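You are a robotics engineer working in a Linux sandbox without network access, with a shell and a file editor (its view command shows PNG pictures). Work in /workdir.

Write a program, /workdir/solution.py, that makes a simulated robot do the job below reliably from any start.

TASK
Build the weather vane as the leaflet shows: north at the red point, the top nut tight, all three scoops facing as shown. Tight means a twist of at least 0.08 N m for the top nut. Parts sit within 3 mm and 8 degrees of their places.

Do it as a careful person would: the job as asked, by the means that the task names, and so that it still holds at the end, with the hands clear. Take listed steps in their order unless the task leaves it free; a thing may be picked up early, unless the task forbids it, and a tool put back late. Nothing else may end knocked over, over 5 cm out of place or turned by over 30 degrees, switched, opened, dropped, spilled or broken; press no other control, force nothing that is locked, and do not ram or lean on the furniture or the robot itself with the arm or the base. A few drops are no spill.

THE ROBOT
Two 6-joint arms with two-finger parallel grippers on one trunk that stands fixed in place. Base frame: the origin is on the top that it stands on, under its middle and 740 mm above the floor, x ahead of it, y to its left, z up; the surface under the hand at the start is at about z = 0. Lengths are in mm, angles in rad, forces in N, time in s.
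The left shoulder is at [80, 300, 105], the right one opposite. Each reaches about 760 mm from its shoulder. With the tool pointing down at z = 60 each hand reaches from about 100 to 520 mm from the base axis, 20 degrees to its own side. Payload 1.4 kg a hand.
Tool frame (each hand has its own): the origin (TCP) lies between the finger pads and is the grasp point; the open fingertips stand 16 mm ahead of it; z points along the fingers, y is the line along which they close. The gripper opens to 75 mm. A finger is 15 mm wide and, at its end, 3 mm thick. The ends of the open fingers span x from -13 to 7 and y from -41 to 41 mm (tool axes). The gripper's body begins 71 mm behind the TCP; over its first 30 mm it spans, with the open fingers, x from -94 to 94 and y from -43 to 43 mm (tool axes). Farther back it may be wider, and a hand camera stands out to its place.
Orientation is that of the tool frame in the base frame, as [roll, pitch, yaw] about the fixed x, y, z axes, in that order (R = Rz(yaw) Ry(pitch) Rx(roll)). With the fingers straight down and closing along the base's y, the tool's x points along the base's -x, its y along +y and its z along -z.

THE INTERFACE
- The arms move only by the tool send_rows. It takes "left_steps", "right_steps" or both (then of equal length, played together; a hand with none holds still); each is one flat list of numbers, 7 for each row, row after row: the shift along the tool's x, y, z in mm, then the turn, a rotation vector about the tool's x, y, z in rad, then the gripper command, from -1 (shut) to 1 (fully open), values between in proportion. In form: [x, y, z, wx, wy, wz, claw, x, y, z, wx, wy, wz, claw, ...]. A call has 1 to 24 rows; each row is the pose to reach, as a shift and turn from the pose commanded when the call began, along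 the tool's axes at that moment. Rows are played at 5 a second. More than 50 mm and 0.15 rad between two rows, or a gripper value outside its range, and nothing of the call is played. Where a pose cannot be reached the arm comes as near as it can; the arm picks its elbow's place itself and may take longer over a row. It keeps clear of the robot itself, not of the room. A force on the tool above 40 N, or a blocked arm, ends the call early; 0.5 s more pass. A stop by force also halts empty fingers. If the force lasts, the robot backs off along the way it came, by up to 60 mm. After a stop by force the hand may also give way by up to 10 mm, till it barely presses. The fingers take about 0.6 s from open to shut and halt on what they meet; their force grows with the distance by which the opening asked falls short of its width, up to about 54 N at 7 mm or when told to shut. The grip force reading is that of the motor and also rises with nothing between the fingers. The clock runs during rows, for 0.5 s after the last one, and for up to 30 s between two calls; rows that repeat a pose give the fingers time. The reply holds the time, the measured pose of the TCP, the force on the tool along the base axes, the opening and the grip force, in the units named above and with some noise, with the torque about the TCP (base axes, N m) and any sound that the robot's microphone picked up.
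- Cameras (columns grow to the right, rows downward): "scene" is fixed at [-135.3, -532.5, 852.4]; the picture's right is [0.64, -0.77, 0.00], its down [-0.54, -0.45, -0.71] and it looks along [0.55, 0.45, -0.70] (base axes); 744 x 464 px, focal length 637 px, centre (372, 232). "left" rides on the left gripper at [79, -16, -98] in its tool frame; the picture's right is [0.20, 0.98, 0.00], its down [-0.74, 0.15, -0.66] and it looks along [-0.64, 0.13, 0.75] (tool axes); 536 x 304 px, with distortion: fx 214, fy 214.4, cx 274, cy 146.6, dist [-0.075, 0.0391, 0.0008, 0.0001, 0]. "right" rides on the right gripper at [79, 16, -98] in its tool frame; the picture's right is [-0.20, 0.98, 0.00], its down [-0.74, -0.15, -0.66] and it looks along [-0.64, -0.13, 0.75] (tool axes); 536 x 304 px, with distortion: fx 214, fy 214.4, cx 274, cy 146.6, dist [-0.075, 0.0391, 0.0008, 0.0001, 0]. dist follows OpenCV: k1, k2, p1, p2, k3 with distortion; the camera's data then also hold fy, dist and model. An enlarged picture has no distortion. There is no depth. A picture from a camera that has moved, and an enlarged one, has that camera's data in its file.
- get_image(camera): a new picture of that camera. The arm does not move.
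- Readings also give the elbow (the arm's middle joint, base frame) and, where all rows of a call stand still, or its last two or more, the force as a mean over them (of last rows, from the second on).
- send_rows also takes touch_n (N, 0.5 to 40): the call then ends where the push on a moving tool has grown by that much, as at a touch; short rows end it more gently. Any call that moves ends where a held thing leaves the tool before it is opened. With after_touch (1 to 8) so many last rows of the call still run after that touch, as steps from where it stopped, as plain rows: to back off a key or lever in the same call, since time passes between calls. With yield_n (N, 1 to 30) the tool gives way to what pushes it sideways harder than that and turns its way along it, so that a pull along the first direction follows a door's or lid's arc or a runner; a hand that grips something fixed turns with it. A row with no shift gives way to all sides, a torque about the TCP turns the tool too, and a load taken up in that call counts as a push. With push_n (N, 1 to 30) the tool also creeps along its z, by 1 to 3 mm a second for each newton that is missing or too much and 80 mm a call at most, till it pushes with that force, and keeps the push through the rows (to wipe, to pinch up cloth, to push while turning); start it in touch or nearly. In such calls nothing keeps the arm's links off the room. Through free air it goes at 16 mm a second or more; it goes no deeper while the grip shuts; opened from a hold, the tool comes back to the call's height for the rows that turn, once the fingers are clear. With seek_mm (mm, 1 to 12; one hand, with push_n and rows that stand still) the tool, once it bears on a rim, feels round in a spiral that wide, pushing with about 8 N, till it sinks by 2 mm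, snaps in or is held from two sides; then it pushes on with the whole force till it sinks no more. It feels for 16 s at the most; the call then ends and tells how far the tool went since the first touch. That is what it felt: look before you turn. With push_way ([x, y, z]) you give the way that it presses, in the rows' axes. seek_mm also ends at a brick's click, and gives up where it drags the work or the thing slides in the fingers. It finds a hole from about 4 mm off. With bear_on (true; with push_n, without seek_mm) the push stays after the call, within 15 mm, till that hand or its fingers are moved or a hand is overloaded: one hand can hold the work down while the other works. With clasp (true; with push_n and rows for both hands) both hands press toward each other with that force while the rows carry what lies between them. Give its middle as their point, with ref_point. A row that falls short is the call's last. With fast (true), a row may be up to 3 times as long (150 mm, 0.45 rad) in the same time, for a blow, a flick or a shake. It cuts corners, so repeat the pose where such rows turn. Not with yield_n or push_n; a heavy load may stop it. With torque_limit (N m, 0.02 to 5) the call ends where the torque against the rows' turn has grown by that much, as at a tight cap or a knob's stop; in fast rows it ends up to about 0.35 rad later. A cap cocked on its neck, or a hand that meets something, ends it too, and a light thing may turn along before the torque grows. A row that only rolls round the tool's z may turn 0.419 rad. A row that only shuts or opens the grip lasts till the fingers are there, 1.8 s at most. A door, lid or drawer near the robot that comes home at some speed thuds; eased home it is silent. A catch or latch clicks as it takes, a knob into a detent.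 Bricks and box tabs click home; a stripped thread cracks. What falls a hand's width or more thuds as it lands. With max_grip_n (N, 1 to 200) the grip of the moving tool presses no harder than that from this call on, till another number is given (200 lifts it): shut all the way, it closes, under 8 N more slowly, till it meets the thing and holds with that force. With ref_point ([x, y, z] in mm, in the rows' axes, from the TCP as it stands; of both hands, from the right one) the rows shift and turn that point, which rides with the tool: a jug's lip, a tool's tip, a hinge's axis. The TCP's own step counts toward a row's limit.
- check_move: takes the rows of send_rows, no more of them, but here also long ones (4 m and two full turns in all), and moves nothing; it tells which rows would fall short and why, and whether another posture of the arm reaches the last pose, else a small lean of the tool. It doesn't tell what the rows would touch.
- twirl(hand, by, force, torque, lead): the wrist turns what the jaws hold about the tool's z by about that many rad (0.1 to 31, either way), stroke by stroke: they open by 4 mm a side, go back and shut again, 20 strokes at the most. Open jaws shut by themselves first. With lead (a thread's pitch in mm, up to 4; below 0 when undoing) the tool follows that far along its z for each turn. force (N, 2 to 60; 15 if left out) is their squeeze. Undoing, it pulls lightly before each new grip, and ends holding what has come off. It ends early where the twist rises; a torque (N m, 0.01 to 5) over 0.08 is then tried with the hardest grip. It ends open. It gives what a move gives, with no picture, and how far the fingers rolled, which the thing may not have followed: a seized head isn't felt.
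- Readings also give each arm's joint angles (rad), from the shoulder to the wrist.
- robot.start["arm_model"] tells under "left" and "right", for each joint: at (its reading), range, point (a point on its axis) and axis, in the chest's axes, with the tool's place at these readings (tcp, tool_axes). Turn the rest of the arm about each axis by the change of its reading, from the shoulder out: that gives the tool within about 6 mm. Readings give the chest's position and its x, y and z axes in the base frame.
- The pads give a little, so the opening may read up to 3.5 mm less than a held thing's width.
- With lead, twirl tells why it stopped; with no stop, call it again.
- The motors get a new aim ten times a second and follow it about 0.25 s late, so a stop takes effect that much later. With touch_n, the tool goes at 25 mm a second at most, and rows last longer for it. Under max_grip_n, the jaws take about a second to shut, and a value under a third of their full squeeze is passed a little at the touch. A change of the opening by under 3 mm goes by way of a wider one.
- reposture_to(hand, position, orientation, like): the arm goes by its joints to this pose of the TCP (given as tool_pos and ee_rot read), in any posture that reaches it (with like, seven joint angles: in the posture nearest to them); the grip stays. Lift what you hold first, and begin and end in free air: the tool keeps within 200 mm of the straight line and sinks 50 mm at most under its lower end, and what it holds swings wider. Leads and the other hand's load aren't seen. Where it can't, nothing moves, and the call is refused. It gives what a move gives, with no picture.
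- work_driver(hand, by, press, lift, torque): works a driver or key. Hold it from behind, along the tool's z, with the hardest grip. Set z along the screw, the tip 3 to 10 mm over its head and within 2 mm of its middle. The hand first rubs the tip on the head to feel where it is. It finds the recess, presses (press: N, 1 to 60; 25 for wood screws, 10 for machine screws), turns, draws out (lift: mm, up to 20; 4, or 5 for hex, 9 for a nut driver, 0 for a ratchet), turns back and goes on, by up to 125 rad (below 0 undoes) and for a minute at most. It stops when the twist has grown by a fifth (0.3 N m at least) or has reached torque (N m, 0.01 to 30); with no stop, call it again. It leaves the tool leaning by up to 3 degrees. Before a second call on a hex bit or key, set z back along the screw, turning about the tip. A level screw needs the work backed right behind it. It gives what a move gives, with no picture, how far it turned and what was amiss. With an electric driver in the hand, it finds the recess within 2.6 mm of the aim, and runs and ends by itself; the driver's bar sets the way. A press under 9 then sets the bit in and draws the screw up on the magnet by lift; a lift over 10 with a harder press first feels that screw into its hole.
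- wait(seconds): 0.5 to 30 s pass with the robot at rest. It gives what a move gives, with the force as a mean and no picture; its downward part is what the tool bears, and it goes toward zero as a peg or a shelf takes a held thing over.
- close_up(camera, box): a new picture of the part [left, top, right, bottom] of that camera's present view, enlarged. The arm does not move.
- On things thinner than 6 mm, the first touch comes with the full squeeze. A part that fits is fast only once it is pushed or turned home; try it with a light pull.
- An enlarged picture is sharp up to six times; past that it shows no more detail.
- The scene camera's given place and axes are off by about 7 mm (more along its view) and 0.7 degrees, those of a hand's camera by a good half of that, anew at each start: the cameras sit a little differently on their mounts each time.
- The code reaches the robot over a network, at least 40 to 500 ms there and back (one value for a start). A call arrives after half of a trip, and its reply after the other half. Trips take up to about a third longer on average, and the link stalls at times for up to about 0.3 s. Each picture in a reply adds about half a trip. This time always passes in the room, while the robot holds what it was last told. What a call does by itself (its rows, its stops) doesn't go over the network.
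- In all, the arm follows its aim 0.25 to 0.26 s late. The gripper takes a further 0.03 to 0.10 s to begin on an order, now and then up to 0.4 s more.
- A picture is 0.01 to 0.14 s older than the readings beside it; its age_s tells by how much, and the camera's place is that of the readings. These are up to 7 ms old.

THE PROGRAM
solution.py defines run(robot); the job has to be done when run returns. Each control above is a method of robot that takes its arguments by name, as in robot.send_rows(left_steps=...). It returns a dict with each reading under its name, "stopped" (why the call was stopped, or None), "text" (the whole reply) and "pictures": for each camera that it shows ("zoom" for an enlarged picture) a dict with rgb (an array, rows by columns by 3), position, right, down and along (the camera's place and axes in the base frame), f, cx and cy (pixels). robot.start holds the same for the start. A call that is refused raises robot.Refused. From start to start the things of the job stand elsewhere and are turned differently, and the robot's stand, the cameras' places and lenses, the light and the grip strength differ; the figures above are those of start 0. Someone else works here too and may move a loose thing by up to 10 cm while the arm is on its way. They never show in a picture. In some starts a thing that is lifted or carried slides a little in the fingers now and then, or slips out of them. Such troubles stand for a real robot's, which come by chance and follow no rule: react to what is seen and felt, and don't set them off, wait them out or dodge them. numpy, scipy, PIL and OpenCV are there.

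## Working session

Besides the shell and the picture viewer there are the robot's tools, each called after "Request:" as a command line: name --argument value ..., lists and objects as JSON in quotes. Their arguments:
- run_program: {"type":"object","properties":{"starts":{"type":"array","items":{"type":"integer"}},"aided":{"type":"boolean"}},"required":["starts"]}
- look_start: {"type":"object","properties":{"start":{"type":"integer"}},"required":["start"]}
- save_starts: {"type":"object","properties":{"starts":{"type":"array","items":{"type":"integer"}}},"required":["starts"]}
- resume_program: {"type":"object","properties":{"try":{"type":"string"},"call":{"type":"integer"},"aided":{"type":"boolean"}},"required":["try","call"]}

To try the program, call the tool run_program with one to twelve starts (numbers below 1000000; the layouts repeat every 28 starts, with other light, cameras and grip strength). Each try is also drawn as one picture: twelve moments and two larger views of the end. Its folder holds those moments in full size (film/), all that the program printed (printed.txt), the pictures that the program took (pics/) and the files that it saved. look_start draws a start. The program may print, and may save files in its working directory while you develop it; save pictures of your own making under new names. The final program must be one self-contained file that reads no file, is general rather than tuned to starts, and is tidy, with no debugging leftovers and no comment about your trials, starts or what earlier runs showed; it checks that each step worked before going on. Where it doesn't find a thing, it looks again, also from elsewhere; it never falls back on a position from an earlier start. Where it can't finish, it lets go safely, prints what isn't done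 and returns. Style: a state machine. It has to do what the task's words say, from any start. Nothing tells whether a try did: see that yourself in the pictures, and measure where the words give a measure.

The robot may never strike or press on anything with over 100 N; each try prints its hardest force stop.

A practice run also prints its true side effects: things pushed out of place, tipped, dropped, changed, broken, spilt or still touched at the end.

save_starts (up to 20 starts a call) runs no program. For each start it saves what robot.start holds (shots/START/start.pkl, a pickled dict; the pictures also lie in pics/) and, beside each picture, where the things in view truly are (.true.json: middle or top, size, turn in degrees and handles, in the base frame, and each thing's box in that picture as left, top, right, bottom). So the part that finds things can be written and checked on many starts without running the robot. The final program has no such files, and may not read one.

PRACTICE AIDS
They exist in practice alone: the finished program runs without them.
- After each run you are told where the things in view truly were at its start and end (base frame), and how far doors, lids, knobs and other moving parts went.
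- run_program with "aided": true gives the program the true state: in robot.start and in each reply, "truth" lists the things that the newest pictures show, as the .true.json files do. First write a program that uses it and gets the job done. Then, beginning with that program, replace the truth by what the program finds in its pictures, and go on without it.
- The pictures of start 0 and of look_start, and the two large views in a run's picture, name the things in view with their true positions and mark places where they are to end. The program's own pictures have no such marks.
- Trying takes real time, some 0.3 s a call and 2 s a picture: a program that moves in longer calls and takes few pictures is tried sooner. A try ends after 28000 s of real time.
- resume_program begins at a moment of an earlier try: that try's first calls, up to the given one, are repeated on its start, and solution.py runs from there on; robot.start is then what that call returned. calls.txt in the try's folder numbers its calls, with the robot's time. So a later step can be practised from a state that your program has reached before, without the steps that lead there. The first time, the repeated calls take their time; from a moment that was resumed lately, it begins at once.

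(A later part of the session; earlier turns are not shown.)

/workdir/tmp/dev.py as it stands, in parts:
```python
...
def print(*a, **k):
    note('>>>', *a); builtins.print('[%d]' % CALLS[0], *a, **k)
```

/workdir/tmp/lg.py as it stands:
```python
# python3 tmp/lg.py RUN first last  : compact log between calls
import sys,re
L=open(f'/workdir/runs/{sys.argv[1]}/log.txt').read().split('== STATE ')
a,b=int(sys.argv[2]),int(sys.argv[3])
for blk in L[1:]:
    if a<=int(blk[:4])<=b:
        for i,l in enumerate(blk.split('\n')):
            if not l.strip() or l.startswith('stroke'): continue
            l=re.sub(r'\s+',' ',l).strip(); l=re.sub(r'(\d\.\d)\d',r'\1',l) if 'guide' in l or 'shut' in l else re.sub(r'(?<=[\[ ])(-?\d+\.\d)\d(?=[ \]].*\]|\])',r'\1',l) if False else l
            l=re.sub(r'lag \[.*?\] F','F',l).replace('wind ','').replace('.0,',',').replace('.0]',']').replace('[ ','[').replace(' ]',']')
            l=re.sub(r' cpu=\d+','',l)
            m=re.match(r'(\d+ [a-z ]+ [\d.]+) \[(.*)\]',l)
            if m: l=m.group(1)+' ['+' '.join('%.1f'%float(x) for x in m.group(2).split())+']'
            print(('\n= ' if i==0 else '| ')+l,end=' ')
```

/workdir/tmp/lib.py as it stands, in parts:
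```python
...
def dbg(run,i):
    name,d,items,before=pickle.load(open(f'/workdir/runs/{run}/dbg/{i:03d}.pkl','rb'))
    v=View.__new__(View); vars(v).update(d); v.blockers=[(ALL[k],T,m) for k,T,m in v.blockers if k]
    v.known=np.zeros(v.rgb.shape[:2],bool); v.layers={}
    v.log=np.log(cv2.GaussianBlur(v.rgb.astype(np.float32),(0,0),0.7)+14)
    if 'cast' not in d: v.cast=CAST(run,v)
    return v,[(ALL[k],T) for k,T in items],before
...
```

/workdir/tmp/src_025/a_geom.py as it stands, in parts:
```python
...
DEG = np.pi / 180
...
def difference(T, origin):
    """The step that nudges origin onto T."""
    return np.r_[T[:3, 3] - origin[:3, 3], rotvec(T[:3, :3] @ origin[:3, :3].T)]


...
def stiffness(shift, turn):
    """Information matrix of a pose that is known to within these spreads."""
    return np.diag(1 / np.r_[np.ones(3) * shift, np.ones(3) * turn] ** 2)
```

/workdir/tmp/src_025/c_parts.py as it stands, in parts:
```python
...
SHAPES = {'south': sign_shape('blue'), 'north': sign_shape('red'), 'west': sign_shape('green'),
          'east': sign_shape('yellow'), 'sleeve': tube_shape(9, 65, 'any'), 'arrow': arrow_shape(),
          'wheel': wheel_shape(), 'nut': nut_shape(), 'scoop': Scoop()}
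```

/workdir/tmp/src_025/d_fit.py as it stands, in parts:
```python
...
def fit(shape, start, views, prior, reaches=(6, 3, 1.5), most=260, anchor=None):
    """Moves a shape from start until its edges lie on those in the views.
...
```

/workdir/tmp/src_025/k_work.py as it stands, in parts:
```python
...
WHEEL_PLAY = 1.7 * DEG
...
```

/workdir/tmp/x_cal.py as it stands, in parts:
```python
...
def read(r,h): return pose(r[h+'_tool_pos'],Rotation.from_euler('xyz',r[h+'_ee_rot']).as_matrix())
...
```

```bash
cd /workdir && python3 tmp/lg.py 025_start121 505 625; echo; echo ------; cat tmp/mo.py
```

```text
= 0506_prepare_scoop t=1156 | plan scoop right cost 0.6 lean 90 turn 0.0 plan 
= 0506_take_scoop t=1156 | 197 look scoop 0.47 [0.2 -0.0 -0.5 -0.1 0.8 0.9] | [514 t1174] shut F [0.5 -0.0 0.6] w 37.8 27.2 
= 0515_carry_scoop t=1176 | truth 516 scoop [498, -355, 35] 98.0 78 | 198 held scoop 0.38 [-0.9 -0.5 0.2 -5.1 0.5 0.2] 
= 0519_fit_scoop t=1191 | truth 522 scoop [279, 102, 203] 127.0 2 | 199 wheel 0.35 [0.6 -0.4 -1.1 -0.2 0.8 -10.3] | 200 wheel 0.35 [0.6 -0.4 -1.1 -0.2 0.8 -10.3] | 201 anchor 0.43 [0.5 0.0 0.8 -2.6 2.4 0.1] | 202 anchor 0.42 [-1.0 -0.5 -1.4 0.7 -0.5 0.0] | 203 held scoop 0.25 [1.8 1.1 0.9 0.2 1.9 -2.3] | 204 held scoop 0.25 [1.8 1.1 0.9 0.2 1.9 -2.3] | truth 525 scoop [288, 106, 190] 119.0 1 | 205 wheel 0.33 [0.1 0.0 -0.3 0.2 -0.4 8.3] | 206 wheel 0.33 [0.1 0.0 -0.3 0.2 -0.4 8.3] | 207 anchor 0.38 [0.2 0.1 0.7 -2.1 2.4 -0.0] | 208 anchor 0.35 [-0.5 1.1 -0.7 1.8 0.7 0.0] | 209 held scoop 0.27 [-2.3 -0.6 -2.7 -0.9 0.9 -1.9] | 210 held scoop 0.27 [-2.3 -0.6 -2.7 -0.9 0.9 -1.9] | [527 t1210] guide [18. 0.] h=13.7 F [-0.8 -0.8 -1.6] w 37.8 26.9 [9.9 1.7 13.5 -1.7 20.0 -0.2] | [528 t1211] guide [18. 0.] h=16.6 F [-0.5 0.0 -1.9] w 37.8 27.4 [10.1 1.6 16.4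 -1.6 20.0 -0.1] | [529 t1217] guide [8. -3.] h=-17.1 F [0.6 -0.2 1.6] w 37.8 27.3 [3.2 -6.5 -16.7 -5.6 1.7 -0.8] | [530 t1220] guide [0 -3] h=-23.8 F [0.5 -0.2 1.5] w 37.8 27.4 [1.1 -4.3 -23.4 -5.5 1.7 -0.5] | [531 t1222] guide [0. -4.5] h=-25.4 F [1.0 0.9 1] w 37.8 27.2 [0.0 -5.3 -25.0 -5.7 1.7 -0.3] | [532 t1223] guide [0. -0.] h=-4.0 F [0.4 -0.1 0.1] w 37.8 27.5 [-0.2 -1.6 -3.8 -1.0 0.4 0] | >>> Setback: the scoop does not go in. 
= 0532_recover_scoop t=1223 | truth 535 scoop [290, 107, 187] 121.0 0 | 211 wheel 0.71 [-1.4 -0.0 -0.7 0.4 0.2 16.2] 
= 0535_carry_scoop t=1230 | 212 held scoop 0.33 [0.3 -0.7 1.4 1.6 0.6 -0.2] 
= 0537_fit_scoop t=1236 | truth 539 scoop [273, 99, 203] 137.0 2 | 213 wheel 0.38 [0.4 -0.6 -0.7 1.1 -0.7 1.5] | 214 wheel 0.38 [0.4 -0.6 -0.7 1.1 -0.7 1.5] | 215 anchor 0.47 [-0.0 -0.7 -0.3 0.6 -0.4 -0.3] | 216 anchor 0.43 [0.5 -0.7 -1.1 -0.0 -0.5 0.0] | 217 held scoop 0.31 [-0.1 0.7 1.8 -0.2 -0.1 1.4] | 218 held scoop 0.31 [-0.1 0.7 1.8 -0.2 -0.1 1.4] | truth 542 scoop [273, 97, 193] 137.0 1 | 219 wheel 0.37 [0.3 -0.2 -0.6 -0.2 0.5 -5.0] | 220 wheel 0.37 [0.3 -0.2 -0.6 -0.2 0.5 -5.0] | 221 anchor 0.42 [-0.8 -0.3 0.1 -0.6 0.8 0.1] | 222 anchor 0.45 [0.1 -0.2 -0.9 0.3 0.5 0.0] | 223 held scoop 0.33 [-0.5 0.6 -0.4 -0.5 -2.1 -1.1] | 224 held scoop 0.33 [-0.5 0.6 -0.4 -0.5 -2.1 -1.1] | [544 t1256] guide [18. 0.] h=18.0 F [-0.7 -2.3 -1] w 37.8 27.7 [4.7 8.4 17.8 -18.6 6.6 0.1] | [545 t1262] guide [8. -3.] h=-2.7 F [0.2 0.8 3.4] w 37.8 26.8 [-1.2 -0.4 -2.4 -2.3 0.8 0.2] | [546 t1264] guide [0 -3] h=-2.9 F [-0.7 -0.4 4.1] w 37.8 26.8 [-0.4 -0.5 -2.8 -1.0 0.1 0] | [547 t1266] guide [0. -4.5] h=-3.8 F [-0.8 -1.0 5.9] w 37.8 27.7 [-0.4 -0.3 -3.7 -1.0 -0.1 0.1] | [548 t1268] guide [0. -0.] h=-1.1 F [0. -1.1 0.1] w 37.8 26.9 [0.2 -0.3 -1.0 -0.2 -0.0 -0] 
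= 0550_check_scoop t=1271 | truth 551 scoop [277, 100, 171] 133.0 0 | 225 wheel 0.53 [-1.2 -1.3 -0.2 -0.0 -0.0 -0.6] | 226 anchor 0.64 [-1.2 -1.3 -0.1 -0.1 0.0 0.0] | 227 check scoop 0.48 [0.2 -0.1 0.4 1.6 -0.2 0.3] 
= 0551_choose_scoop t=1271 | 228 wheel 0.51 [-0.3 -0.3 -0.5 -0.4 0.3 0.1] 
= 0554_locate_scoop t=1278 | 229 lead scoop 0.50 [-3.5 -4.0 15.9 36.8 -45.1 60.4] 
= 0556_prepare_scoop t=1283 | plan scoop right cost 2.6 lean 33 turn 70.0 plan 
= 0556_turn_scoop t=1283 | truth 565 three-armed wheel [305, 45, 148] -164.0 2 | truth 565 scoop [255, 33, 169] -164.0 2 | 230 wheel 0.47 [0.1 -0.2 -0.0 0.0 -0.5 -6.9] 
= 0565_prepare_scoop t=1312 | plan scoop right cost 2.7 lean 33 turn 0.0 plan 
= 0565_take_scoop t=1312 | 231 look scoop 0.45 [1.1 0.9 1.2 -0.3 0.3 -0.1] | [573 t1328] shut F [0.6 0.1 0.6] w 38.1 27.7 
= 0574_carry_scoop t=1330 | truth 575 scoop [537, -174, 31] -23.0 55 | 232 held scoop 0.49 [1.2 -0.4 -0.4 -0.5 -3.6 2.2] 
= 0576_fit_scoop t=1337 | truth 578 scoop [340, 110, 201] 76.0 4 | 233 wheel 0.52 [-0.8 -1.5 0.8 0.4 -2.4 0.3] | 234 wheel 0.52 [-0.8 -1.5 0.8 0.4 -2.4 0.3] | 235 anchor 0.59 [-1.4 -1.6 1.2 0.2 -1.5 -0.1] | 236 anchor 0.57 [-0.3 0.8 0.4 0.1 -0.6 -0.0] | 237 held scoop 0.44 [1.3 -0.9 0.6 1.8 -0.5 -0.3] | 238 held scoop 0.44 [1.3 -0.9 0.6 1.8 -0.5 -0.3] | truth 581 scoop [338, 110, 194] 77.0 2 | 239 wheel 0.50 [-0.4 -1.3 0.8 0.3 -2.5 0.4] | 240 wheel 0.50 [-0.4 -1.3 0.8 0.3 -2.5 0.4] | 241 anchor 0.56 [-1.4 -1.3 1.3 0.2 -1.5 -0.4] | 242 anchor 0.58 [-0.3 -0.1 0.0 -0.3 -0.4 0.0] | 243 held scoop 0.47 [-0.6 0.3 0.5 0.1 0.4 0.4] | 244 held scoop 0.47 [-0.6 0.3 0.5 0.1 0.4 0.4] | [583 t1354] guide [18. 0.] h=15.3 F [0.1 1.6 0.1] w 38.1 27.8 [8.3 -6.2 15.2 12.0 15.7 -0.3] | [584 t1355] guide [18. 0.] h=18.6 F [-1.5 -3.3 -2.8] w 38.1 27.7 [8.4 -5.3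 18.5 12.4 15.4 -0.2] | [585 t1361] guide [8. -3.] h=0.2 F [-0.5 -3.6 -0.4] w 38.1 27.1 [-2.1 -7.4 0.3 -2.3 2.1 -0.3] | [586 t1363] guide [0 -3] h=-0.4 F [0.0 0.6 4.1] w 38.1 28.0 [-1.2 -8.0 -0.4 -2.2 1.0 -0.3] | [587 t1365] guide [0. -4.5] h=-1.0 F [0.4 2.7 6.2] w 38.1 27.2 [-1.4 -8.0 -1. -2.1 1.1 -0.2] | [588 t1367] guide [0. -0.] h=2.1 F [1.5 5. 3.9] w 38.1 27.7 [-0.0 -8.1 2.0 -2.1 0.4 -0.4] 
= 0590_check_scoop t=1370 | truth 591 scoop [315, 221, 21] 71.0 90 | 245 wheel 0.58 [-1.4 -1.5 1.1 -0.0 -0.8 -7.4] | 246 anchor 0.57 [-1.4 -1.4 1.1 0.0 -0.9 0.0] | 247 check scoop 0.08 [-0.0 0.1 -3.3 -0.1 -0.2 -0.2] | truth 592 scoop [253, 41, 170] -170.0 1 | 248 wheel 0.56 [-0.5 1.4 -1.1 0.1 -0.5 0.1] | 249 anchor 0.66 [-0.5 1.5 -1.0 -0.1 -0.7 0.0] | 250 check scoop 0.01 [0.0 0.0 0.2 0.0 -0.0 -0.0] | 251 wheel 0.62 [-0.9 -1.0 -0.6 0.5 -1.0 0.0] | 252 anchor 0.63 [-0.8 -0.9 -0.6 0.4 -0.9 0.0] | 253 check scoop 0.13 [0.6 -0.3 5.4 0.3 0.7 0.1] | 254 wheel 0.54 [1.3 0.1 -0.1 0.0 -0.5 -0.2] | 255 anchor 0.67 [1.3 -0.2 0.1 -0.3 -0.7 0.0] | 256 check scoop 0.06 [0.8 -0.3 0.9 0.1 0.1 0.1] | 257 wheel 0.66 [-0.3 -1.7 -0.6 0.3 -0.9 0.3] | 258 anchor 0.67 [-0.4 -1.6 -0.5 0.4 -0.9 0.0] | 259 check scoop 0.16 [-0.8 -0.4 10.5 0.1 0.6 -3.0] | >>> Setback: the scoop is not seen at its place. 
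= 0600_recover_scoop t=1390 
= 0600_choose_scoop t=1390 | 260 wheel 0.45 [0.9 -0.5 0.3 -0.2 -0.2 -0.4] 
= 0602_locate_scoop t=1395 | 261 survey | 262 lead scoop 0.55 [-3.6 -5.2 -18.7 -115.2 17.9 117.5] | 263 lead scoop 0.69 [-8.4 3.7 -10.1 -117.6 21.1 115.8] 
= 0608_prepare_scoop t=1411 | plan scoop left cost 6.7 lean 90 turn 80.0 plan_handover 
= 0608_turn_scoop t=1411 | truth 615 three-armed wheel [319, 35, 148] -90.0 1 | truth 615 scoop [316, -16, 170] -91.0 1 | 264 wheel 0.54 [-2.9 0.8 -1.0 0.5 0.5 1.0] 
= 0615_prepare_scoop t=1440 | plan scoop left cost 5.8 lean 90 turn 0.0 plan_handover 
= 0615_take_scoop t=1440 | 265 look scoop 0.60 [1.4 -0.3 1.5 -0.5 -0.1 0.9] | [624 t1458] shut F [-0.4 0.0 -0] w 6.0 30.1 
= 0625_carry_scoop t=1461 | truth 626 scoop [314, 221, 39] 71.0 90 | 266 held scoop 0.57 [0.6 -0.7 0.9 -0.2 0.5 -0.5] 
------
import sys,glob,cv2,numpy as np
run=sys.argv[1]; n=int(sys.argv[2]); k=float(sys.argv[3])
ids=[]
for a in sys.argv[4:]:
    if '-' in a: x,y=a.split('-'); ids+=range(int(x),int(y)+1)
    else: ids.append(int(a))
ims=[cv2.imread(f'runs/{run}/dbg/{i:03d}.jpg') for i in ids]; ims=[cv2.resize(cv2.resize(i,(536,304)),None,fx=k,fy=k,interpolation=cv2.INTER_AREA if k<1 else cv2.INTER_CUBIC) for i in ims if i is not None]
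while len(ims)%n: ims.append(ims[0]*0)
cv2.imwrite('tmp/a.png',np.vstack([np.hstack(ims[i:i+n]) for i in range(0,len(ims),n)]))
```

```bash
cd /workdir && python3 tmp/lg.py 025_start122 185 225 | cut -c1-1800; echo; echo ------; python3 tmp/lg.py 025_start122 560 592 | cut -c1-2200
```

```text
= 0185_fit_east t=457 | truth 187 east sign [319, -11, 79] -180.0 1 | 077 anchor 0.72 [-0.8 0.6 0.4 -0.0 -0.0 0.0] | 078 anchor 0.85 [-0.4 -0.7 0.1 0.1 0.1 -0.0] | 079 held east 0.44 [-0.9 0.6 0.6 0.4 0.8 0.5] | 080 held east 0.44 [-0.9 0.6 0.6 0.4 0.8 0.5] | truth 190 east sign [319, -11, 67] -180.0 1 | 081 anchor 0.70 [-0.7 0.6 0.4 -0.0 -0.0 0.0] | 082 anchor 0.86 [-0.2 -0.7 0.8 0.1 0.0 -0.0] | 083 held east 0.42 [-0.8 -0.1 -0.6 0.1 1.4 0.0] | 084 held east 0.42 [-0.8 -0.1 -0.6 0.1 1.4 0.0] | [192 t472] guide [15.6 0.] h=13.4 F [2.5 -2.5 0.8] w 4.5 29.1 [2.2 -2.2 13.4 -6.6 -4.6 0] | [193 t473] guide [15.6 0.] h=14.3 F [1.5 -1.6 0.5] w 4.5 28.7 [1.7 -1.4 14.3 -6.7 -4.7 0.] | [194 t479] guide [6.6 -3.] h=-0.0 F [-2.5 3.2 -1.3] w 4.5 29.0 [-7.8 9.9 -0.0 1.8 1.5 -0.2] | [195 t482] guide [0 -3] h=-0.3 F [1.3 -1.0 4.2] w 4.5 28.7 [-7.3 9.5 -0.3 2. 1.6 -0.1] | [196 t484] guide [0. -4.5] h=-0.7 F [-0.3 0.8 4.3] w 4.5 28.6 [-7.2 9.0 -0.6 1.7 1.5 -0.1] | [197 t485] guide [0. -0.] h=0.5 F [0.2 -0.5 0.4] w 4.5 28.6 [-7.0 8.8 0.4 1.6 1.3 -0.2] 
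= 0199_check_east t=489 | truth 200 east sign [314, -3, 51] -180.0 4 | 085 anchor 0.86 [-0.6 -0.9 0.6 0.1 0.0 -0.0] | 086 check east 0.03 [-0.0 -0.3 -0.5 0.2 -0.0 -0.4] | 087 anchor 0.68 [-0.7 0.6 0.2 -0.0 0.0 0.0] | 088 check east 0.20 [-0.1 -0.0 1.4 -0.0 0.5 -0.8] | 089 anchor 0.65 [0.3 -0.6 0.1 0.1 0.0 -0.0] | 090 check east 0.14 [-0.3 0.1 3.1 -0.9 -0.2 -1.2] | 091 anchor 0.75 [-1.0 0.6 -0.5 0.1 0.0 0.1] | 092 check east 0.38 [-2.0 -0.2 -3.9 0.1 -1.9 3.2] | 093 anchor 0.64 [-0.6 0.3 -0.3 0.1 0.0 -0.0] | 094 check east 0.42 [-2.9 -0.7 3.6 0.4 -1.3 -1.5] | >>> Setback: the east does not sit right. 
= 0208_prepare_east t=504 | plan east left cost 0.2 lean 10 turn 0.0 plan 
= 0208_take_east t=504 | 095 look east 0.52 [-3.0 10.2 -4.0 3.7 0.3 1.5] | 096 look east 0.58 [0.1 0.2 -0.4 0.5 0.2 0.1] | [220 t529] shut F [0.9 -1.6 1] w 4.5 28.7 
= 0221_carry_east t=531 | truth 222 east sign [314, -3, 70] -180.0 4 | 097 held east 0.53 [0.7 0.7 0.3 -0.1 1.7 0.3] 
= 0223_fit_east t=534 | truth 225 east sign [316, -11, 74] 180.0 1 | 098 anchor 0.70 [-1.2 0.5 0.6 -0.1 -0.0 0.0] | 099 anchor 0.86 [0.6 0.1 0.7 0.0 0.0 0.1] | 100 held east 0.43 [-0.7 -0.5 0.5 -0.1 -1.2 -0.4] | 101 held east 0.43 [-0.7 -0.5 0.5 -0.1 -1.2 -0.4] | truth 229 east sign [318, -11, 72] -180.0 0 | 102 anchor 0.69 [-1.2 0.6 0.5 -0.1 -0.0 0.0] | 103 anchor 0.85 [0.6 0.4 0.3 0.0 0.0 0.1] | 104 held east 0.43 [-0.0 -0.4 0.6 -0.1 -0.1 -0.2] | 105 held east 0.43 [-0.0 -0.4 0.6 -0.1 -0.1 -0.2] | [230 t550] guide [15.6 0.] h=17.4 F [-1.9 3.6 -1.5] w 4.5 28.1 [0.4 1.4 17.3 6.7 -4.6 0] | [231 t552] guide [15.6 0.] h=16.6 F [-0.8 1.7 -0.3] w 4.5 29.0 [1.7 1.5 16.5 6.7 -4.6 0.2] | [232 t558] guide [6.6 -3.] h=0.5 F [2.1 -2.6 2.9] w 4.5 28.6 [-0.5 -1.0 0.4 0.7 0.2 0.2] | [233 t560] guide [0 -3] h=-0.2 F [0.9 -2.2 4.6] w 4.5 28.0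 [0.1 -0.4 -0.2 0.1 0.2 0.1] | [234 t562] guide [0. -4.5] h=-0.4 F [1.6 -2.9 6.3] w 4.5 29.2 [-0.1 -0.4 -0.3 -0.1 0.0 0] | [235 t564] guide [0. -0.] h=0.2 F [-2.3 2.1 -0.8] w 4.5 29.6 [0.2 -0.5 0.2 -0.1 0.0 -0] 

------

= 0565_carry_scoop t=1390 | truth 566 scoop [553, -289, 44] -153.0 0 | 205 held scoop 0.28 [0.5 -0.7 0.7 1.0 0.4 -1.1] 
= 0567_fit_scoop t=1397 | truth 569 scoop [319, -18, 197] -89.0 2 | 206 wheel 0.50 [-0.0 0.2 0.1 -0.5 0.3 -0.4] | 207 wheel 0.50 [-0.0 0.2 0.1 -0.5 0.3 -0.4] | 208 anchor 0.76 [-0.7 -0.5 0.6 0.2 0.8 0.1] | 209 anchor 0.65 [0.4 0.7 -0.3 -0.5 0.5 0.1] | 210 held scoop 0.42 [-1.7 -1.2 -0.4 1.0 1.5 0.3] | 211 held scoop 0.42 [-1.7 -1.2 -0.4 1.0 1.5 0.3] | truth 572 scoop [319, -17, 191] -89.0 3 | 212 wheel 0.50 [0.0 0.3 0.1 -0.6 0.1 0.0] | 213 wheel 0.50 [0.0 0.3 0.1 -0.6 0.1 0.0] | 214 anchor 0.75 [-0.7 -0.4 0.6 0.2 0.7 0.1] | 215 anchor 0.64 [0.6 0.7 -0.3 -0.5 0.2 0.1] | 216 held scoop 0.42 [-0.0 0.0 0.0 0.1 0.3 0.6] | 217 held scoop 0.42 [-0.0 0.0 0.0 0.1 0.3 0.6] | [574 t1412] guide [18. 0.] h=19.2 F [-1.4 -0.8 -1.5] w 39.0 27.3 [8.8 -3.1 14.8 9.5 17.4 -0] | [575 t1418] guide [8. -3.] h=8.1 F [1.3 1.1 3.1] w 39.0 26.8 [3.3 -1.3 8.1 0.0 -0.2 -0.4] | [576 t1421] guide [0 -3] h=5.4 F [0.1 -1.4 2.8] w 39.0 27.2 [4.9 -0.6 5.6 0.0 -1.3 -0.6] | [577 t1427] guide [0 -3] h=-3.8 F [1.1 2.3 3.4] w 39.0 26.6 [1.7 0.8 -3.8 0.1 0.0 -0.1] | [578 t1429] guide [0. -4.5] h=-4.6 F [0.7 -0.0 1.8] w 39.0 27.0 [0.5 1.5 -4.7 -0.0 0.5 -0] | [579 t1430] guide [0. -0.] h=-3.7 F [1. -0.9 0.3] w 39.0 26.9 [0.7 1.4 -3.6 -0.0 0.1 -0.1] 
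= 0581_check_scoop t=1434 | truth 582 three-armed wheel [315, 36, 148] -107.0 0 | truth 582 scoop [277, 101, 171] 133.0 0 | truth 582 scoop [385, 63, 171] 13.0 0 | truth 582 scoop [333, -48, 19] -52.0 75 | 218 wheel 0.53 [-0.9 0.1 0.3 0.1 0.0 -16.1] | 219 anchor 0.72 [-1.0 0.0 0.2 0.2 -0.0 -0.0] | 220 check scoop 0.14 [-0.9 0.9 -1.8 -0.1 -0.5 0.4] | 221 wheel 0.55 [0.2 1.2 0.3 0.0 -0.0 0.2] | 222 anchor 0.60 [0.1 1.1 0.2 -0.0 0.1 -0.0] | 223 check scoop 0.04 [-0.1 0.7 0.1 0.1 -0.2 -0.2] | 224 wheel 0.69 [1.5 0.3 0.1 -0.2 0.1 -0.7] | 225 anchor 0.77 [1.4 0.2 0.2 -0.3 0.1 -0.1] | 226 check scoop 0.09 [0.2 0.1 7.7 -0.2 0.3 -0.4] | 227 wheel 0.50 [-1.8 -0.6 0.1 -0.2 -1.0 0.6] | 228 anchor 0.53 [-1.2 -0.4 0.5 -0.6 -2.1 -0.1] | 229 check scoop 0.03 [-0.0 0.1 -2.5 0.0 0.1 -0.1] | 230 wheel 0.66 [0.7 0.6 -0.1 -0.4 0.1 -0.5] | 231 anchor 0.69 [0.7 0.6 -0.0 -0.6 0.1 -0.0] | 232 check scoop 0.05 [-0.6 0.0 -5.6 -0.1 -0.2 -0.5] | >>> Setback: the scoop is not seen at its place. 
= 0590_recover_scoop t=1450 
= 0590_choose_scoop t=1450 | 233 wheel 0.59 [0.7 0.5 -0.1 -0.4 0.2 0.1] 
```

```bash
cd /workdir && cat src/c_parts.py
```

```text
# ---------------------------------------------------------------- the kit

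BOARD_TOP = 11.0
DISC_TOP, SOCKET_TOP, SOCKET_RING, SHOULDER, MAST_TOP = 17.0, 28.6, 62.0, 147.0, 158.0
WHEEL_RING, WHEEL_SOCKET_FLOOR, WHEEL_SOCKET_TOP = 66.0, 4.0, 18.0
STEM_BACK, STEM_END = -7.0, -38.0
RACK_X, RACK_FLOOR, RACK_TOP = 145.0, 4.0, 16.0


def base_shape():
    """The compass base; its origin lies on the board and its x points north."""
    solids = [(lathe([(78, 0), (80, 2), (80, DISC_TOP - 2), (79.4, DISC_TOP - 0.6), (78, DISC_TOP)], 96), 'any'),
              (lathe([(4, DISC_TOP), (4, SHOULDER - 1), (3.2, SHOULDER)], 20), 'any'),
              (lathe([(2.9, SHOULDER), (2.9, MAST_TOP - 1), (2, MAST_TOP)], 20), 'any')]
    lines, star = [], []
    for turn in np.arange(4) * np.pi / 2:
        socket = box((SOCKET_RING - 6.75, SOCKET_RING + 6.75), 23.4, (DISC_TOP, SOCKET_TOP))
        solids.append((spun(socket, turn), 'dark'))
        lines.append((spun(frame(5.4, 14.4, SOCKET_TOP, (SOCKET_RING, 0)), turn), Z, 'any'))
        star.append(spun(np.array([[51.3, 0, DISC_TOP], [11.8, 11.8, DISC_TOP]]), turn))
    return Shape(solids, lines + [(np.vstack(star), Z, 'dark')], 2.5)


def sign_shape(tone):
    """A sign faces along x; its origin is the foot of its tab."""
    plate = np.vstack([box(5, 32.6, (12.7, 45.3)), box(3.6, 34, (12.7, 45.3)), box(3.6, 32.6, (12, 46))])
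    return Shape([(plate, tone), (box(5, 12.2, (0, 12.5)), tone)])


def tube_shape(radius, height, tone, solids=(), lines=()):
    bores = [(ring(4.3, height), Z, 'dark'), (ring(4.3, 0)[::-1], -Z, 'dark')]
    return Shape([(lathe([(radius, 0), (radius, height)]), tone), *solids], [*bores, *lines])


def arrow_shape():
    def section(x, width, height):
        return box((x, x), width, (20.5 - height / 2, 20.5 + height / 2))

    shaft = np.vstack([section(-46, 4.5, 7.5), section(64, 4.5, 7.5)])
    head = np.vstack([section(63.2, 8.5, 25), section(90, 7.5, 0.5)])
    tail = np.vstack([section(-45, 3, 6.5), section(-60.7, 3, 34), section(-88.3, 3, 34)])
    return tube_shape(9.5, 45, 'dark', [(part, 'dark') for part in (shaft, head, tail)])


def wheel_shape():
    solids, lines = [], []
    for turn in np.arange(3) * 2 * np.pi / 3:
        solids.append((spun(box((11, WHEEL_RING - 7), 8, (0.5, 7.5)), turn), 'any'))
        solids.append((spun(box((WHEEL_RING - 7.4, WHEEL_RING + 7.4), 14.8, (0, WHEEL_SOCKET_TOP)), turn), 'any'))
        lines.append((spun(frame(7.4, 7.4, WHEEL_SOCKET_TOP, (WHEEL_RING, 0)), turn), Z, 'dark'))
    return tube_shape(12, 20, 'any', solids, lines)


def nut_shape():
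    body = lathe([(7, 0), (13, 3.5), (13, 17.3), (11.4, 19.1), (5.9, 22)])
    return Shape([(body, 'any')], [(ring(5.9, 22), Z, 'any'), (ring(3, 0)[::-1], -Z, 'any')], 1)


class Scoop(Shape):
    """A scoop opens along x and has its stem below; its origin is the middle of its rim."""

    def __init__(self):
        forward_turn = rot(Y * np.pi / 2).T
        cup = lathe([(20 * np.cos(a), -20 * np.sin(a)) for a in np.linspace(0, 1.45, 9)], 40) @ forward_turn
        stem = box((STEM_BACK - 3.2, STEM_BACK + 3.2), 6.4, (STEM_END, -17))
        rings = [(ring(radius, depth, 40) @ forward_turn, X, 'any') for radius, depth in ((18.5, 0), (7.2, -16.9))]
        super().__init__([(cup, 'orange'), (stem, 'orange')], rings, 1.0)

    def hides(self, eye, points, margin=0.0):
        """The inside of the cup is in sight through its mouth."""
        mouth = eye + (points - eye) * eye[0] / np.maximum(eye[0] - points[:, :1], 1e-6)
        inside = (eye[0] > 0) & (np.linalg.norm(points, axis=1) < 19.2) & (np.linalg.norm(mouth, axis=1) < 18)
        return super().hides(eye, points, margin) & ~inside


BASE = base_shape()
SIGNS = ('south', 'north', 'west', 'east')
ORDER = (*SIGNS, 'sleeve', 'arrow', 'wheel', 'nut', 'scoop', 'scoop', 'scoop')
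SHAPES = {'south': sign_shape('blue'), 'north': sign_shape('red'), 'west': sign_shape('green'),
          'east': sign_shape('yellow'), 'sleeve': tube_shape(9, 65, 'any'), 'arrow': arrow_shape(),
          'wheel': wheel_shape(), 'nut': nut_shape(), 'scoop': Scoop()}
```

```bash
cd /workdir && python3 tmp/mo.py 025_start121 2 1.3 199 200 213 214 && python3 tmp/lg.py 025_start121 495 505 | cut -c1-900
```

```text
= 0501_check_nut t=1146 | truth 502 top nut [319, 50, 170] -154.0 0 | 193 anchor 0.00 [0.0 0.0 0.0 0.0 0.0 0.0] | 194 check nut 0.62 [0.9 0.1 0.7 -0.9 0.2 -0.5] 
= 0502_choose_nut t=1146 | 195 wheel 0.60 [-1.1 1.7 0.1 -0.2 -0.0 -0.2] 
= 0504_locate_scoop t=1152 | 196 lead scoop 0.45 [5.8 0.5 14.9 -104.8 -11.2 -138.6] 
```

View /workdir/tmp/a.png

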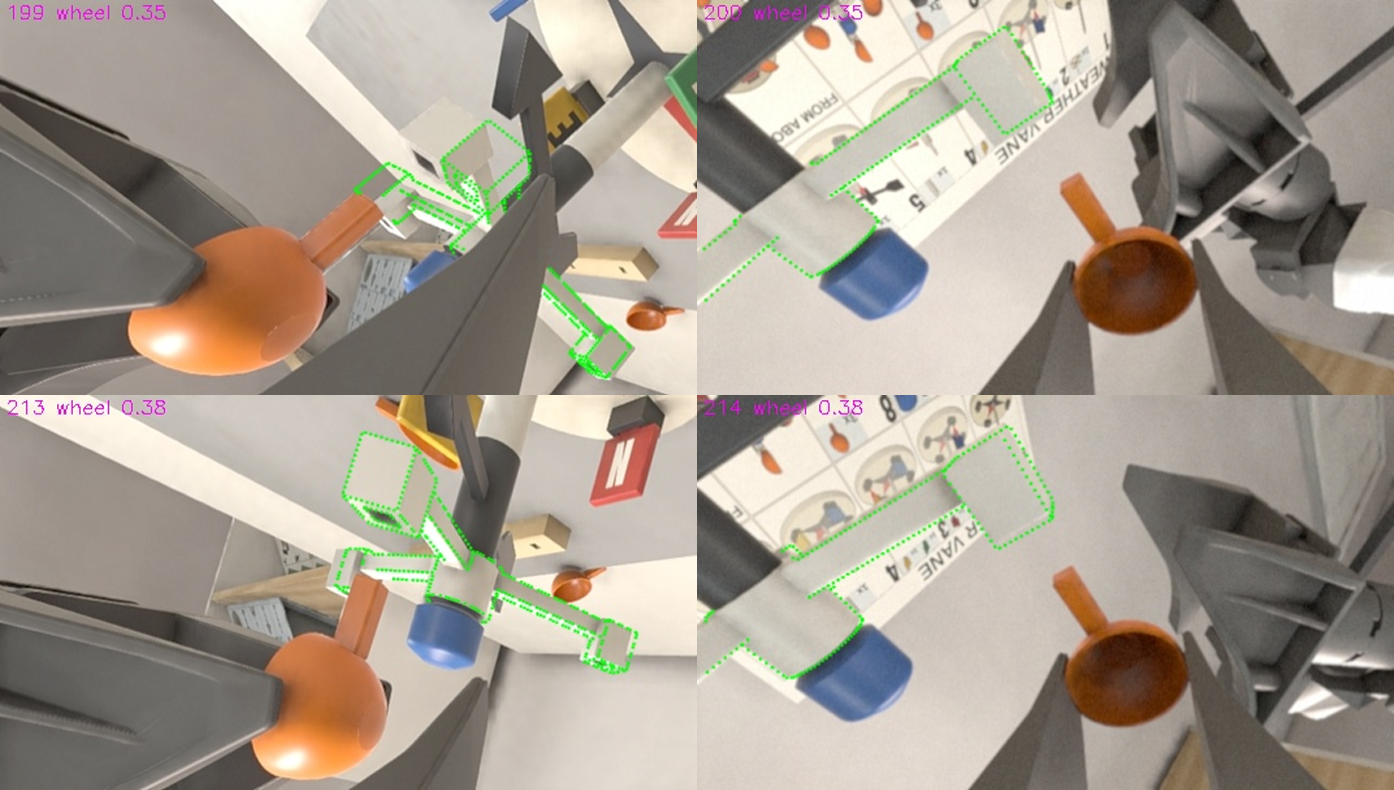

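```bash
cd /workdir && cat tmp/lib.py && sed -n 1,256p src/d_fit.py
```

```text
import pickle,glob,sys,json,time
for _f in sorted(glob.glob('/workdir/src/*.py')): exec(compile(open(_f).read(),_f,'exec'))
np.set_printoptions(precision=2,suppress=True,linewidth=170)
def rd(r,h): return pose(r[h+'_tool_pos'],Rotation.from_euler('xyz',r[h+'_ee_rot']).as_matrix())
def draw(view,items,k=1,gamma=0.7):
    im=cv2.resize((255*(view.rgb/255.)**gamma).astype(np.uint8),None,fx=k,fy=k,interpolation=cv2.INTER_CUBIC)
    for sh,T,*c in items:
        t=Trace(sh,T,view,None,2000)
        if t.count:
            for p in t.pixels: cv2.circle(im,tuple(np.round(((p+.5)*k-.5)*16).astype(int)),10,c[0] if c else (0,255,0),-1,cv2.LINE_AA,4)
    return im
def mosaic(ims,n,f='/workdir/tmp/a.png'):
    h=max(i.shape[0] for i in ims);w=max(i.shape[1] for i in ims)
    ims=[np.pad(i,((0,h-i.shape[0]),(0,w-i.shape[1]),(0,0))) for i in ims]
    while len(ims)%n: ims.append(ims[0]*0)
    cv2.imwrite(f,np.vstack([np.hstack(ims[i:i+n]) for i in range(0,len(ims),n)])[:,:,::-1])

ALL={**SHAPES,'base':BASE,'racks':RACKS}
def dbg(run,i):
    name,d,items,before=pickle.load(open(f'/workdir/runs/{run}/dbg/{i:03d}.pkl','rb'))
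    v=View.__new__(View); vars(v).update(d); v.blockers=[(ALL[k],T,m) for k,T,m in v.blockers if k]
    v.known=np.zeros(v.rgb.shape[:2],bool); v.layers={}
    v.log=np.log(cv2.GaussianBlur(v.rgb.astype(np.float32),(0,0),0.7)+14)
    if 'cast' not in d: v.cast=CAST(run,v)
    return v,[(ALL[k],T) for k,T in items],before
def crop(v,items,k=3,w=180,h=200,g=0.7):
    im=draw(v,items,k,g); c=v.project(apply(items[0][1],items[0][0].middle)); x=int(np.clip(c[0]-w/2,0,v.size[0]-w)); y=int(np.clip(c[1]-h/2,0,v.size[1]-h))
    return im[y*k:(y+h)*k,x*k:(x+w)*k]
import re
def logs(run,pat,after=''):
    L=open(f'/workdir/runs/{run}/log.txt').read()
    if after: L=L.split(after)[1]
    return [int(m.group(1)) for m in re.finditer(r'^(\d+) '+pat,L,re.M)]
def fake_room(run,state='cal'):
    B=pickle.load(open(f'/workdir/runs/{run}/{state}.pkl','rb'))['base']; n=int(run.split('start')[1].split('_')[0]); tr=all_truth(n)
    b=[t for t in tr if 'base' in t['name']][0]['centre']; W=B@inv(upright((b[0],b[1],11)))
    class A: held=None
    room=Room([A(),A()]); room.set_base(B)
    return room,[(k,apply(W,t['centre']),t['tilt'],t['yaw']) for t in tr for k in SHAPES if k in t['name']]

_C={}
def CAST(run,v):
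    if run not in _C:
        n=int(run.split('start')[1].split('_')[0]); _C[run]={}
        for i in logs(run,'survey'):
            name,d,_,_=pickle.load(open(f'/workdir/runs/{run}/dbg/{i:03d}.pkl','rb')); l=np.log(d['rgb'][262:296,190:350]+14.); _C[run].setdefault(round(d['f'],2),[]).append(np.median(l[...,::2]-l[...,1:2],(0,1)))
    ch=v.log[...,::2]-v.log[...,1:2]; cs=[np.median(c,0) for c in _C[run].values()]
    return max(cs,key=lambda c:(np.abs(ch-c).max(2)<0.06).mean())

# ---------------------------------------------------------------- pictures and fitting

def behind_balls(balls, eye, points):
    """Which points cannot be seen from eye for the balls (x, y, z, radius)."""
    rays, centres = points - eye, balls[:, :3] - eye
    length = np.linalg.norm(rays, axis=1)
    rays = rays / length[:, None]
    middle = unit(rays.mean(0))
    distance = np.linalg.norm(centres, axis=1)
    cone = np.arccos(min(1, (rays @ middle).min())) + np.arcsin(np.minimum(balls[:, 3] / distance, 1))
    near = (centres @ middle > distance * np.cos(np.minimum(cone, np.pi))) & (distance > balls[:, 3])
    along = rays @ centres[near].T
    inside = distance[near] ** 2 - along ** 2 < balls[near, 3] ** 2
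    return np.any(inside & (along > 0) & (along < length[:, None]), 1)


# Below this slope a hand's camera shows the hand itself.
PALM = 0.42
# What an edge counts for where it cannot be seen.
UNSEEN = 0.15


class View:
    """A picture without distortion, the pose of its camera, and what may block the sight."""

    def __init__(self, picture, cast=(0, 0)):
        rgb = np.ascontiguousarray(picture['rgb'], np.uint8)
        self.f, self.centre = float(picture['f']), np.array([picture['cx'], picture['cy']], float) - 0.5
        if 'dist' in picture:
            given = np.array([[self.f, 0, self.centre[0]], [0, picture['fy'], self.centre[1]], [0, 0, 1]])
            ideal = np.array([[self.f, 0, self.centre[0]], [0, self.f, self.centre[1]], [0, 0, 1]])
            rgb = cv2.undistort(rgb, given, np.asarray(picture['dist'], float), None, ideal)
        self.rgb = rgb
        self.size = np.array(rgb.shape[1::-1])
        self.log = np.log(cv2.GaussianBlur(rgb.astype(np.float32), (0, 0), 0.7) + 14)
        axes = np.c_[picture['right'], picture['down'], picture['along']]
        self.pose = pose(picture['position'], Rotation.from_matrix(axes).as_matrix())
        self.cast, self.blockers, self.balls = cast, [], np.zeros((0, 4))
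        self.known, self.layers = np.zeros(rgb.shape[:2], bool), {}

    @property
    def eye(self):
        return self.pose[:3, 3]

    def chroma(self):
        """The colour of each pixel against grey, as log(red / green) and log(blue / green)."""
        chroma = self.log[..., ::2] - self.log[..., 1:2] - np.float32(self.cast)
        plain = np.abs(chroma).max(2) < 0.14
        return chroma - (np.median(chroma[plain], 0) if plain.mean() > 0.1 else 0)

    def project(self, points):
        local = apply(inv(self.pose), points)
        return local[..., :2] / np.maximum(local[..., 2:], 1e-3) * self.f + self.centre

    def rays(self, pixels):
        flat = (np.asarray(pixels, float) - self.centre) / self.f
        return unit(np.concatenate([flat, np.ones_like(flat[..., :1])], -1)) @ self.pose[:3, :3].T

    def on_level(self, pixels, z):
        rays = self.rays(pixels)
        return self.eye + rays * (z - self.eye[2]) / np.minimum(rays[..., 2:], -1e-3)

    def sees(self, points, border=3):
        pixels = self.project(points)
        seen = np.all((pixels > border) & (pixels < self.size - 1 - border), 1)
        seen &= pixels[:, 1] < self.centre[1] + PALM * self.f
        seen &= (points - self.eye) @ self.pose[:3, 2] > 20
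        for shape, T, margin in self.blockers:
            if seen.any():
                back = inv(T)
                seen[seen] = ~shape.hides(apply(back, self.eye), apply(back, points[seen]), margin)
        if seen.any():
            seen[seen] = ~behind_balls(self.balls, self.eye, points[seen])
        return seen

    def sample(self, image, pixels):
        pixels = pixels.astype(np.float32)
        return cv2.remap(image, pixels[..., 0], pixels[..., 1], cv2.INTER_LINEAR, borderMode=cv2.BORDER_REPLICATE)

    def edges(self, shrink, tone, sector):
        """How clearly the shrunk picture shows an edge of this tone that faces this way, from 0 to 1."""
        if shrink not in self.layers:
            def shrunk(image):
                return cv2.resize(image, None, fx=shrink, fy=shrink, interpolation=cv2.INTER_AREA)

            small = cv2.GaussianBlur(shrunk(self.log), (0, 0), 0.8)
            slopes = [cv2.Sobel(small, cv2.CV_32F, *d, scale=0.25) for d in ((1, 0), (0, 1))]
            self.layers[shrink] = (*slopes, shrunk(self.known.astype(np.float32)) > 0.3)
        if (shrink, tone, sector) not in self.layers:
            (gx, gy, known), angle = self.layers[shrink], sector * np.pi / 8
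            fall, across = -(gx * np.cos(angle) + gy * np.sin(angle)), gy * np.cos(angle) - gx * np.sin(angle)
            size = np.maximum(fall @ CONTRASTS[tone], 0) if tone else np.sqrt(np.mean(fall ** 2, 2))
            size = size ** 2 / (size ** 2 + 0.05 ** 2 + 2 * np.mean(across ** 2, 2))
            self.layers[shrink, tone, sector] = np.where(known, UNSEEN, size).astype(np.float32)
        return self.layers[shrink, tone, sector]


class Trace:
    """The visible edges of a shape in one view, with the picture's edges across each of them."""

    def __init__(self, shape, T, view, reach, most=260, whole=False):
        eye = apply(inv(T), view.eye)
        index, toned = shape.outline(eye)
        keep = view.sees(apply(T, shape.points[index])) | whole
        index, toned, self.share = index[keep], toned[keep], keep.sum() / max(len(keep), 1)
        lifted = shape.points[index] + 0.05 * shape.outward[index]
        keep = ~shape.hides(eye, lifted + 0.3 * unit(eye - lifted), -0.02)
        index, toned = index[keep], toned[keep]
        points = apply(T, shape.points[index])
        pixels = view.project(points)
        along = view.project(points + shape.along[index] @ T[:3, :3].T) - pixels
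        total = np.cumsum(np.linalg.norm(along, axis=1))
        self.view, self.count = view, 0
        if len(index) < 4 or total[-1] < 12:
            return
        marks = np.linspace(0, total[-1], int(min(most, total[-1] / 2.5)) + 1)[:-1] + 1
        pick = np.unique(np.searchsorted(total, marks))
        index, toned, points, pixels, along = index[pick], toned[pick], points[pick], pixels[pick], unit(along[pick])
        beside = shape.points[index] + 0.5 * shape.outward[index]
        toned &= (shape.sharp[index] == 2) | ~shape.hides(eye, beside + 200 * unit(beside - eye))
        normal = along[:, ::-1] * [1, -1]
        out = view.project(points + 0.2 * shape.outward[index] @ T[:3, :3].T) - pixels
        normal *= np.where(np.sum(normal * out, 1) < 0, -1, 1)[:, None]
        self.count, self.index, self.local = len(index), index, shape.points[index]
        self.pixels, self.normal = pixels, normal
        self.weight = np.where(toned, 1.0, 0.5)
        self.scale = view.f / np.median((points - view.eye) @ view.pose[:3, 2])
        self.tones = np.where(toned, shape.tone[index], 0)
        self.swelling = (toned & (shape.sharp[index] != 2)) * self.scale
        if reach:
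            self.search(along, self.tones, int(np.clip(reach * self.scale, 4, 70)))

    def search(self, along, tones, reach):
        steps = np.arange(-reach - 2, reach + 3)
        line = self.pixels[:, None] + steps[:, None] * self.normal[:, None]
        profile = sum(self.view.sample(self.view.log, line + k * along[:, None]) for k in (-1.5, 0, 1.5)) / 3
        fall = profile[:, :-2] - profile[:, 2:]
        plain = np.sqrt(np.mean(fall ** 2, 2))
        signed = np.einsum('nkc,nc->nk', fall, CONTRASTS[tones])
        edge = np.where(tones[:, None] > 0, np.maximum(signed, 0), plain)
        left, middle, right = edge[:, :-2], edge[:, 1:-1], edge[:, 2:]
        peak = np.where((middle > left) & (middle >= right), middle, 0)
        best = np.argsort(-peak, 1)[:, :5]
        left, middle, right, peak = (np.take_along_axis(a, best, 1) for a in (left, middle, right, peak))
        self.offsets = best - reach + np.clip(0.5 * (left - right) / np.minimum(left - 2 * middle + right, -1e-6), -1, 1)
        floor = 0.03 + 1.5 * np.median(plain)
        self.strength = peak ** 2 / (peak ** 2 + floor ** 2) * (peak / (peak[:, :1] + 1e-6)) ** 0.3

    def residuals(self, T, swell, blur):
        """Misfit of each sample in pixels, its weight, and its change with a nudge of T and with swell."""
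        view = self.view
        points = apply(T, self.local)
        local = apply(inv(view.pose), points)
        flat = local[:, :2] / local[:, 2:]
        moved = np.sum((flat * view.f + view.centre - self.pixels) * self.normal, 1) + swell * self.swelling
        gaps = self.offsets - moved[:, None]
        likely = self.strength * np.exp(-0.5 * (gaps / blur) ** 2)
        best = likely.argmax(1)[:, None]
        pull = np.c_[self.normal, -np.sum(self.normal * flat, 1)] * (view.f / local[:, 2:]) @ view.pose[:3, :3].T
        return (np.take_along_axis(gaps, best, 1)[:, 0], likely.max(1) * self.weight,
                np.c_[pull, np.cross(points - T[:3, 3], pull), self.swelling])


class Fit:
    """A fitted pose and how well it is known.

    score tells how far the pictures bear out its edges, least the same for the edges that run in
    the worst direction, and share how much of it is in sight.
    """

    def __init__(self, T, score=0.0, info=np.zeros((6, 6)), share=0.0, least=0.0):
        self.pose, self.score, self.info, self.share, self.least = T, score, info, share, least


def fit(shape, start, views, prior, reaches=(6, 3, 1.5), most=260, anchor=None):
    """Moves a shape from start until its edges lie on those in the views.

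    prior is the information that holds it to anchor (start, if none is given); reaches are the
    distances in mm over which edges are sought, round by round. Sheen and blur make an outline
    look a little wider or narrower than it is, so this swell is fitted too.
    """
    T, anchor, swell = start, start if anchor is None else anchor, 0.0
    held = np.pad(prior, (0, 1)) + np.diag([0] * 6 + [0.22 ** -2])
    for reach in reaches:
        traces = [t for t in (Trace(shape, T, view, reach, most) for view in views) if t.count]
        if not traces:
            return Fit(start)
        for share in (0.6, 0.45, 0.3, 0.2):
            info, pull = np.zeros((7, 7)), np.zeros(7)
            for trace in traces:
                blur = max(share * reach * trace.scale, 1.0)
                gap, weight, change = trace.residuals(T, swell, blur)
                weight = weight / (blur ** 2 * max(1, trace.count / 40))
                info += (change.T * weight) @ change
                pull += change.T @ (weight * gap)
            step = np.linalg.solve(info + held, pull - held @ np.r_[difference(T, anchor), swell])
            T, swell = nudged(T, step[:6]), np.clip(swell + step[6], -0.6, 0.6)
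    support = np.concatenate([t.residuals(T, swell, max(1.0, 0.3 * t.scale))[1] for t in traces])
    weight = np.concatenate([t.weight for t in traces])
    facing = (np.vstack([t.normal for t in traces]) @ ring(1, 0, 16)[:8, :2].T) ** 4
    info = info[:6, :6] - np.outer(info[6, :6], info[6, :6]) / (info + held)[6, 6]
    return Fit(T, support.sum() / weight.sum(), info, max(t.share for t in traces),
               np.min(support @ facing / (weight @ facing + 0.5)))


def best_fit(shape, starts, views, prior, anchor=None, tries=24, good=0.7, reaches=(4, 2.5, 1.5, 1)):
    """The best fit from the starts, shaken until it is good, as edges are easily mistaken for their neighbours."""
    anchor, random = starts[0] if anchor is None else anchor, np.random.default_rng(1)

    def merit(found):
        step = difference(found.pose, anchor)
        return found.score - 0.002 * step @ prior @ step

    best = max((fit(shape, start, views, prior, reaches, anchor=anchor) for start in starts), key=merit)
    for _ in range(tries):
        if best.score > good:
            break
        spread = np.linalg.cholesky(np.linalg.inv(prior + best.info * random.choice([3e-4, 2e-3])))
        start = nudged(best.pose, 1.3 * spread @ random.normal(size=6))
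        best = max(best, fit(shape, start, views, prior, reaches, anchor=anchor), key=merit)
    return best


def slide(shape, starts, view, reach, keep=3, grain=1.2, level=False, allowed=None):
    """Slides each starting pose across the view, or level with the table, up to reach mm; returns the best few.

    allowed tells of places whether the shape's middle may be there.
    """
    depth = (np.mean([apply(T, shape.middle) for T in starts], 0) - view.eye) @ view.pose[:3, 2]
    if depth < 30:
        return []
    shrink = min(1.0, 1.25 ** round(np.log(depth / view.f / grain) / np.log(1.25)))
    lens = np.diag([view.f * shrink, view.f * shrink, 1])
    lens[:2, 2] = (view.centre + 0.5) * shrink - 0.5
    lens = lens @ view.pose[:3, :3].T
    steps, span, found = grain * (np.eye(3) if level else view.pose[:3, :3])[:, :2], int(np.ceil(reach / grain)), []
    offsets = np.moveaxis(np.mgrid[-span:span + 1, -span:span + 1][::-1], 0, -1) @ steps.T
    mask = allowed(apply(starts[0], shape.middle) + offsets.reshape(-1, 3)).reshape(offsets.shape[:2]) if allowed else 1
    for T in starts:
        trace = Trace(shape, T, view, None, 130, level)
        if trace.count < 8:
            continue
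        warps = np.tile(np.c_[lens @ steps, Z], (trace.count, 1, 1))
        warps[:, :, 2] = (apply(T, trace.local) - steps @ [span, span] - view.eye) @ lens.T
        sectors = np.round(np.arctan2(trace.normal[:, 1], trace.normal[:, 0]) * 8 / np.pi).astype(int)
        total = np.zeros((2 * span + 1,) * 2, np.float32)
        for warp, sector, tone, weight in zip(warps, sectors, trace.tones, trace.weight):
            edges = cv2.warpPerspective(view.edges(shrink, tone, sector % (16 if tone else 8)), warp, total.shape,
                                        flags=cv2.WARP_INVERSE_MAP | cv2.INTER_NEAREST, borderValue=UNSEEN)
            cv2.scaleAdd(edges, weight, total, total)
        total *= mask
        best = np.unravel_index(total.argmax(), total.shape)
        found.append(Fit(shifted(T, offsets[best]), float(total[best]) / (trace.weight.sum() + 6)))
    return sorted(found, key=lambda f: -f.score)[:keep]
```

```bash
cd /workdir && cat > tmp/t_wh.py <<'EOF'
exec(open('/workdir/tmp/lib.py').read())
import os
sh=SHAPES['wheel']
for run in sorted(os.path.basename(d) for d in glob.glob('/workdir/runs/025_start*') if os.path.isdir(d)):
    L=open(f'/workdir/runs/{run}/log.txt').read()
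    out=[]
    for blk in L.split('== STATE ')[1:]:
        if '_fit_scoop' not in blk[:20]: continue
        ids=[int(m.group(1)) for m in re.finditer(r'^(\d+) wheel',blk,re.M)]
        groups=[]
        for i in ids:
            if groups and groups[-1][-1]==i-1: groups[-1].append(i)
            else: groups.append([i])
        for g in groups:
            vs=[dbg(run,i) for i in g]; views=[v[0] for v in vs]; W=vs[0][2]; old=vs[0][1][0][1]
            prior = stiffness(1.5 if len(views) == 1 else 0.6, np.array([WHEEL_PLAY, WHEEL_PLAY, 4 * DEG]))
            fo=fit(sh,old,views,prior,(1.2,),anchor=old)
            f0=fit(sh,W,views,prior,(3,2,1.2))
            a,b=difference(old,W)[5]/DEG,difference(f0.pose,W)[5]/DEG
            if abs(a-b)>1.2 or abs(a)>2.5: out.append('%d: old %.1f (%.2f) here %.1f (%.2f)'%(g[0],a,fo.score,b,f0.score))
    print(run,' | '.join(out))
EOF
time python3 tmp/t_wh.py
```

```text
025_start112 
025_start113 
025_start115 155: old 1.7 (0.46) here 0.2 (0.49) | 175: old -1.5 (0.40) here 0.4 (0.59) | 203: old -2.9 (0.36) here -0.7 (0.46)
025_start116 147: old -2.5 (0.39) here -0.2 (0.37)
025_start117 
025_start119 
025_start121 199: old -10.3 (0.36) here 0.7 (0.33) | 205: old 8.3 (0.34) here -0.2 (0.30) | 219: old -5.0 (0.36) here -0.2 (0.34)
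025_start122 167: old -2.1 (0.36) here 0.9 (0.36) | 173: old 3.1 (0.43) here 1.4 (0.37) | 187: old 1.7 (0.47) here -0.8 (0.45)
025_start123 153: old -2.2 (0.56) here 0.4 (0.49)
025_start124 
025_start125 
025_start126 191: old -2.6 (0.37) here -0.5 (0.36)
real	0m3.419s
user	0m3.469s
sys	0m0.088s
```

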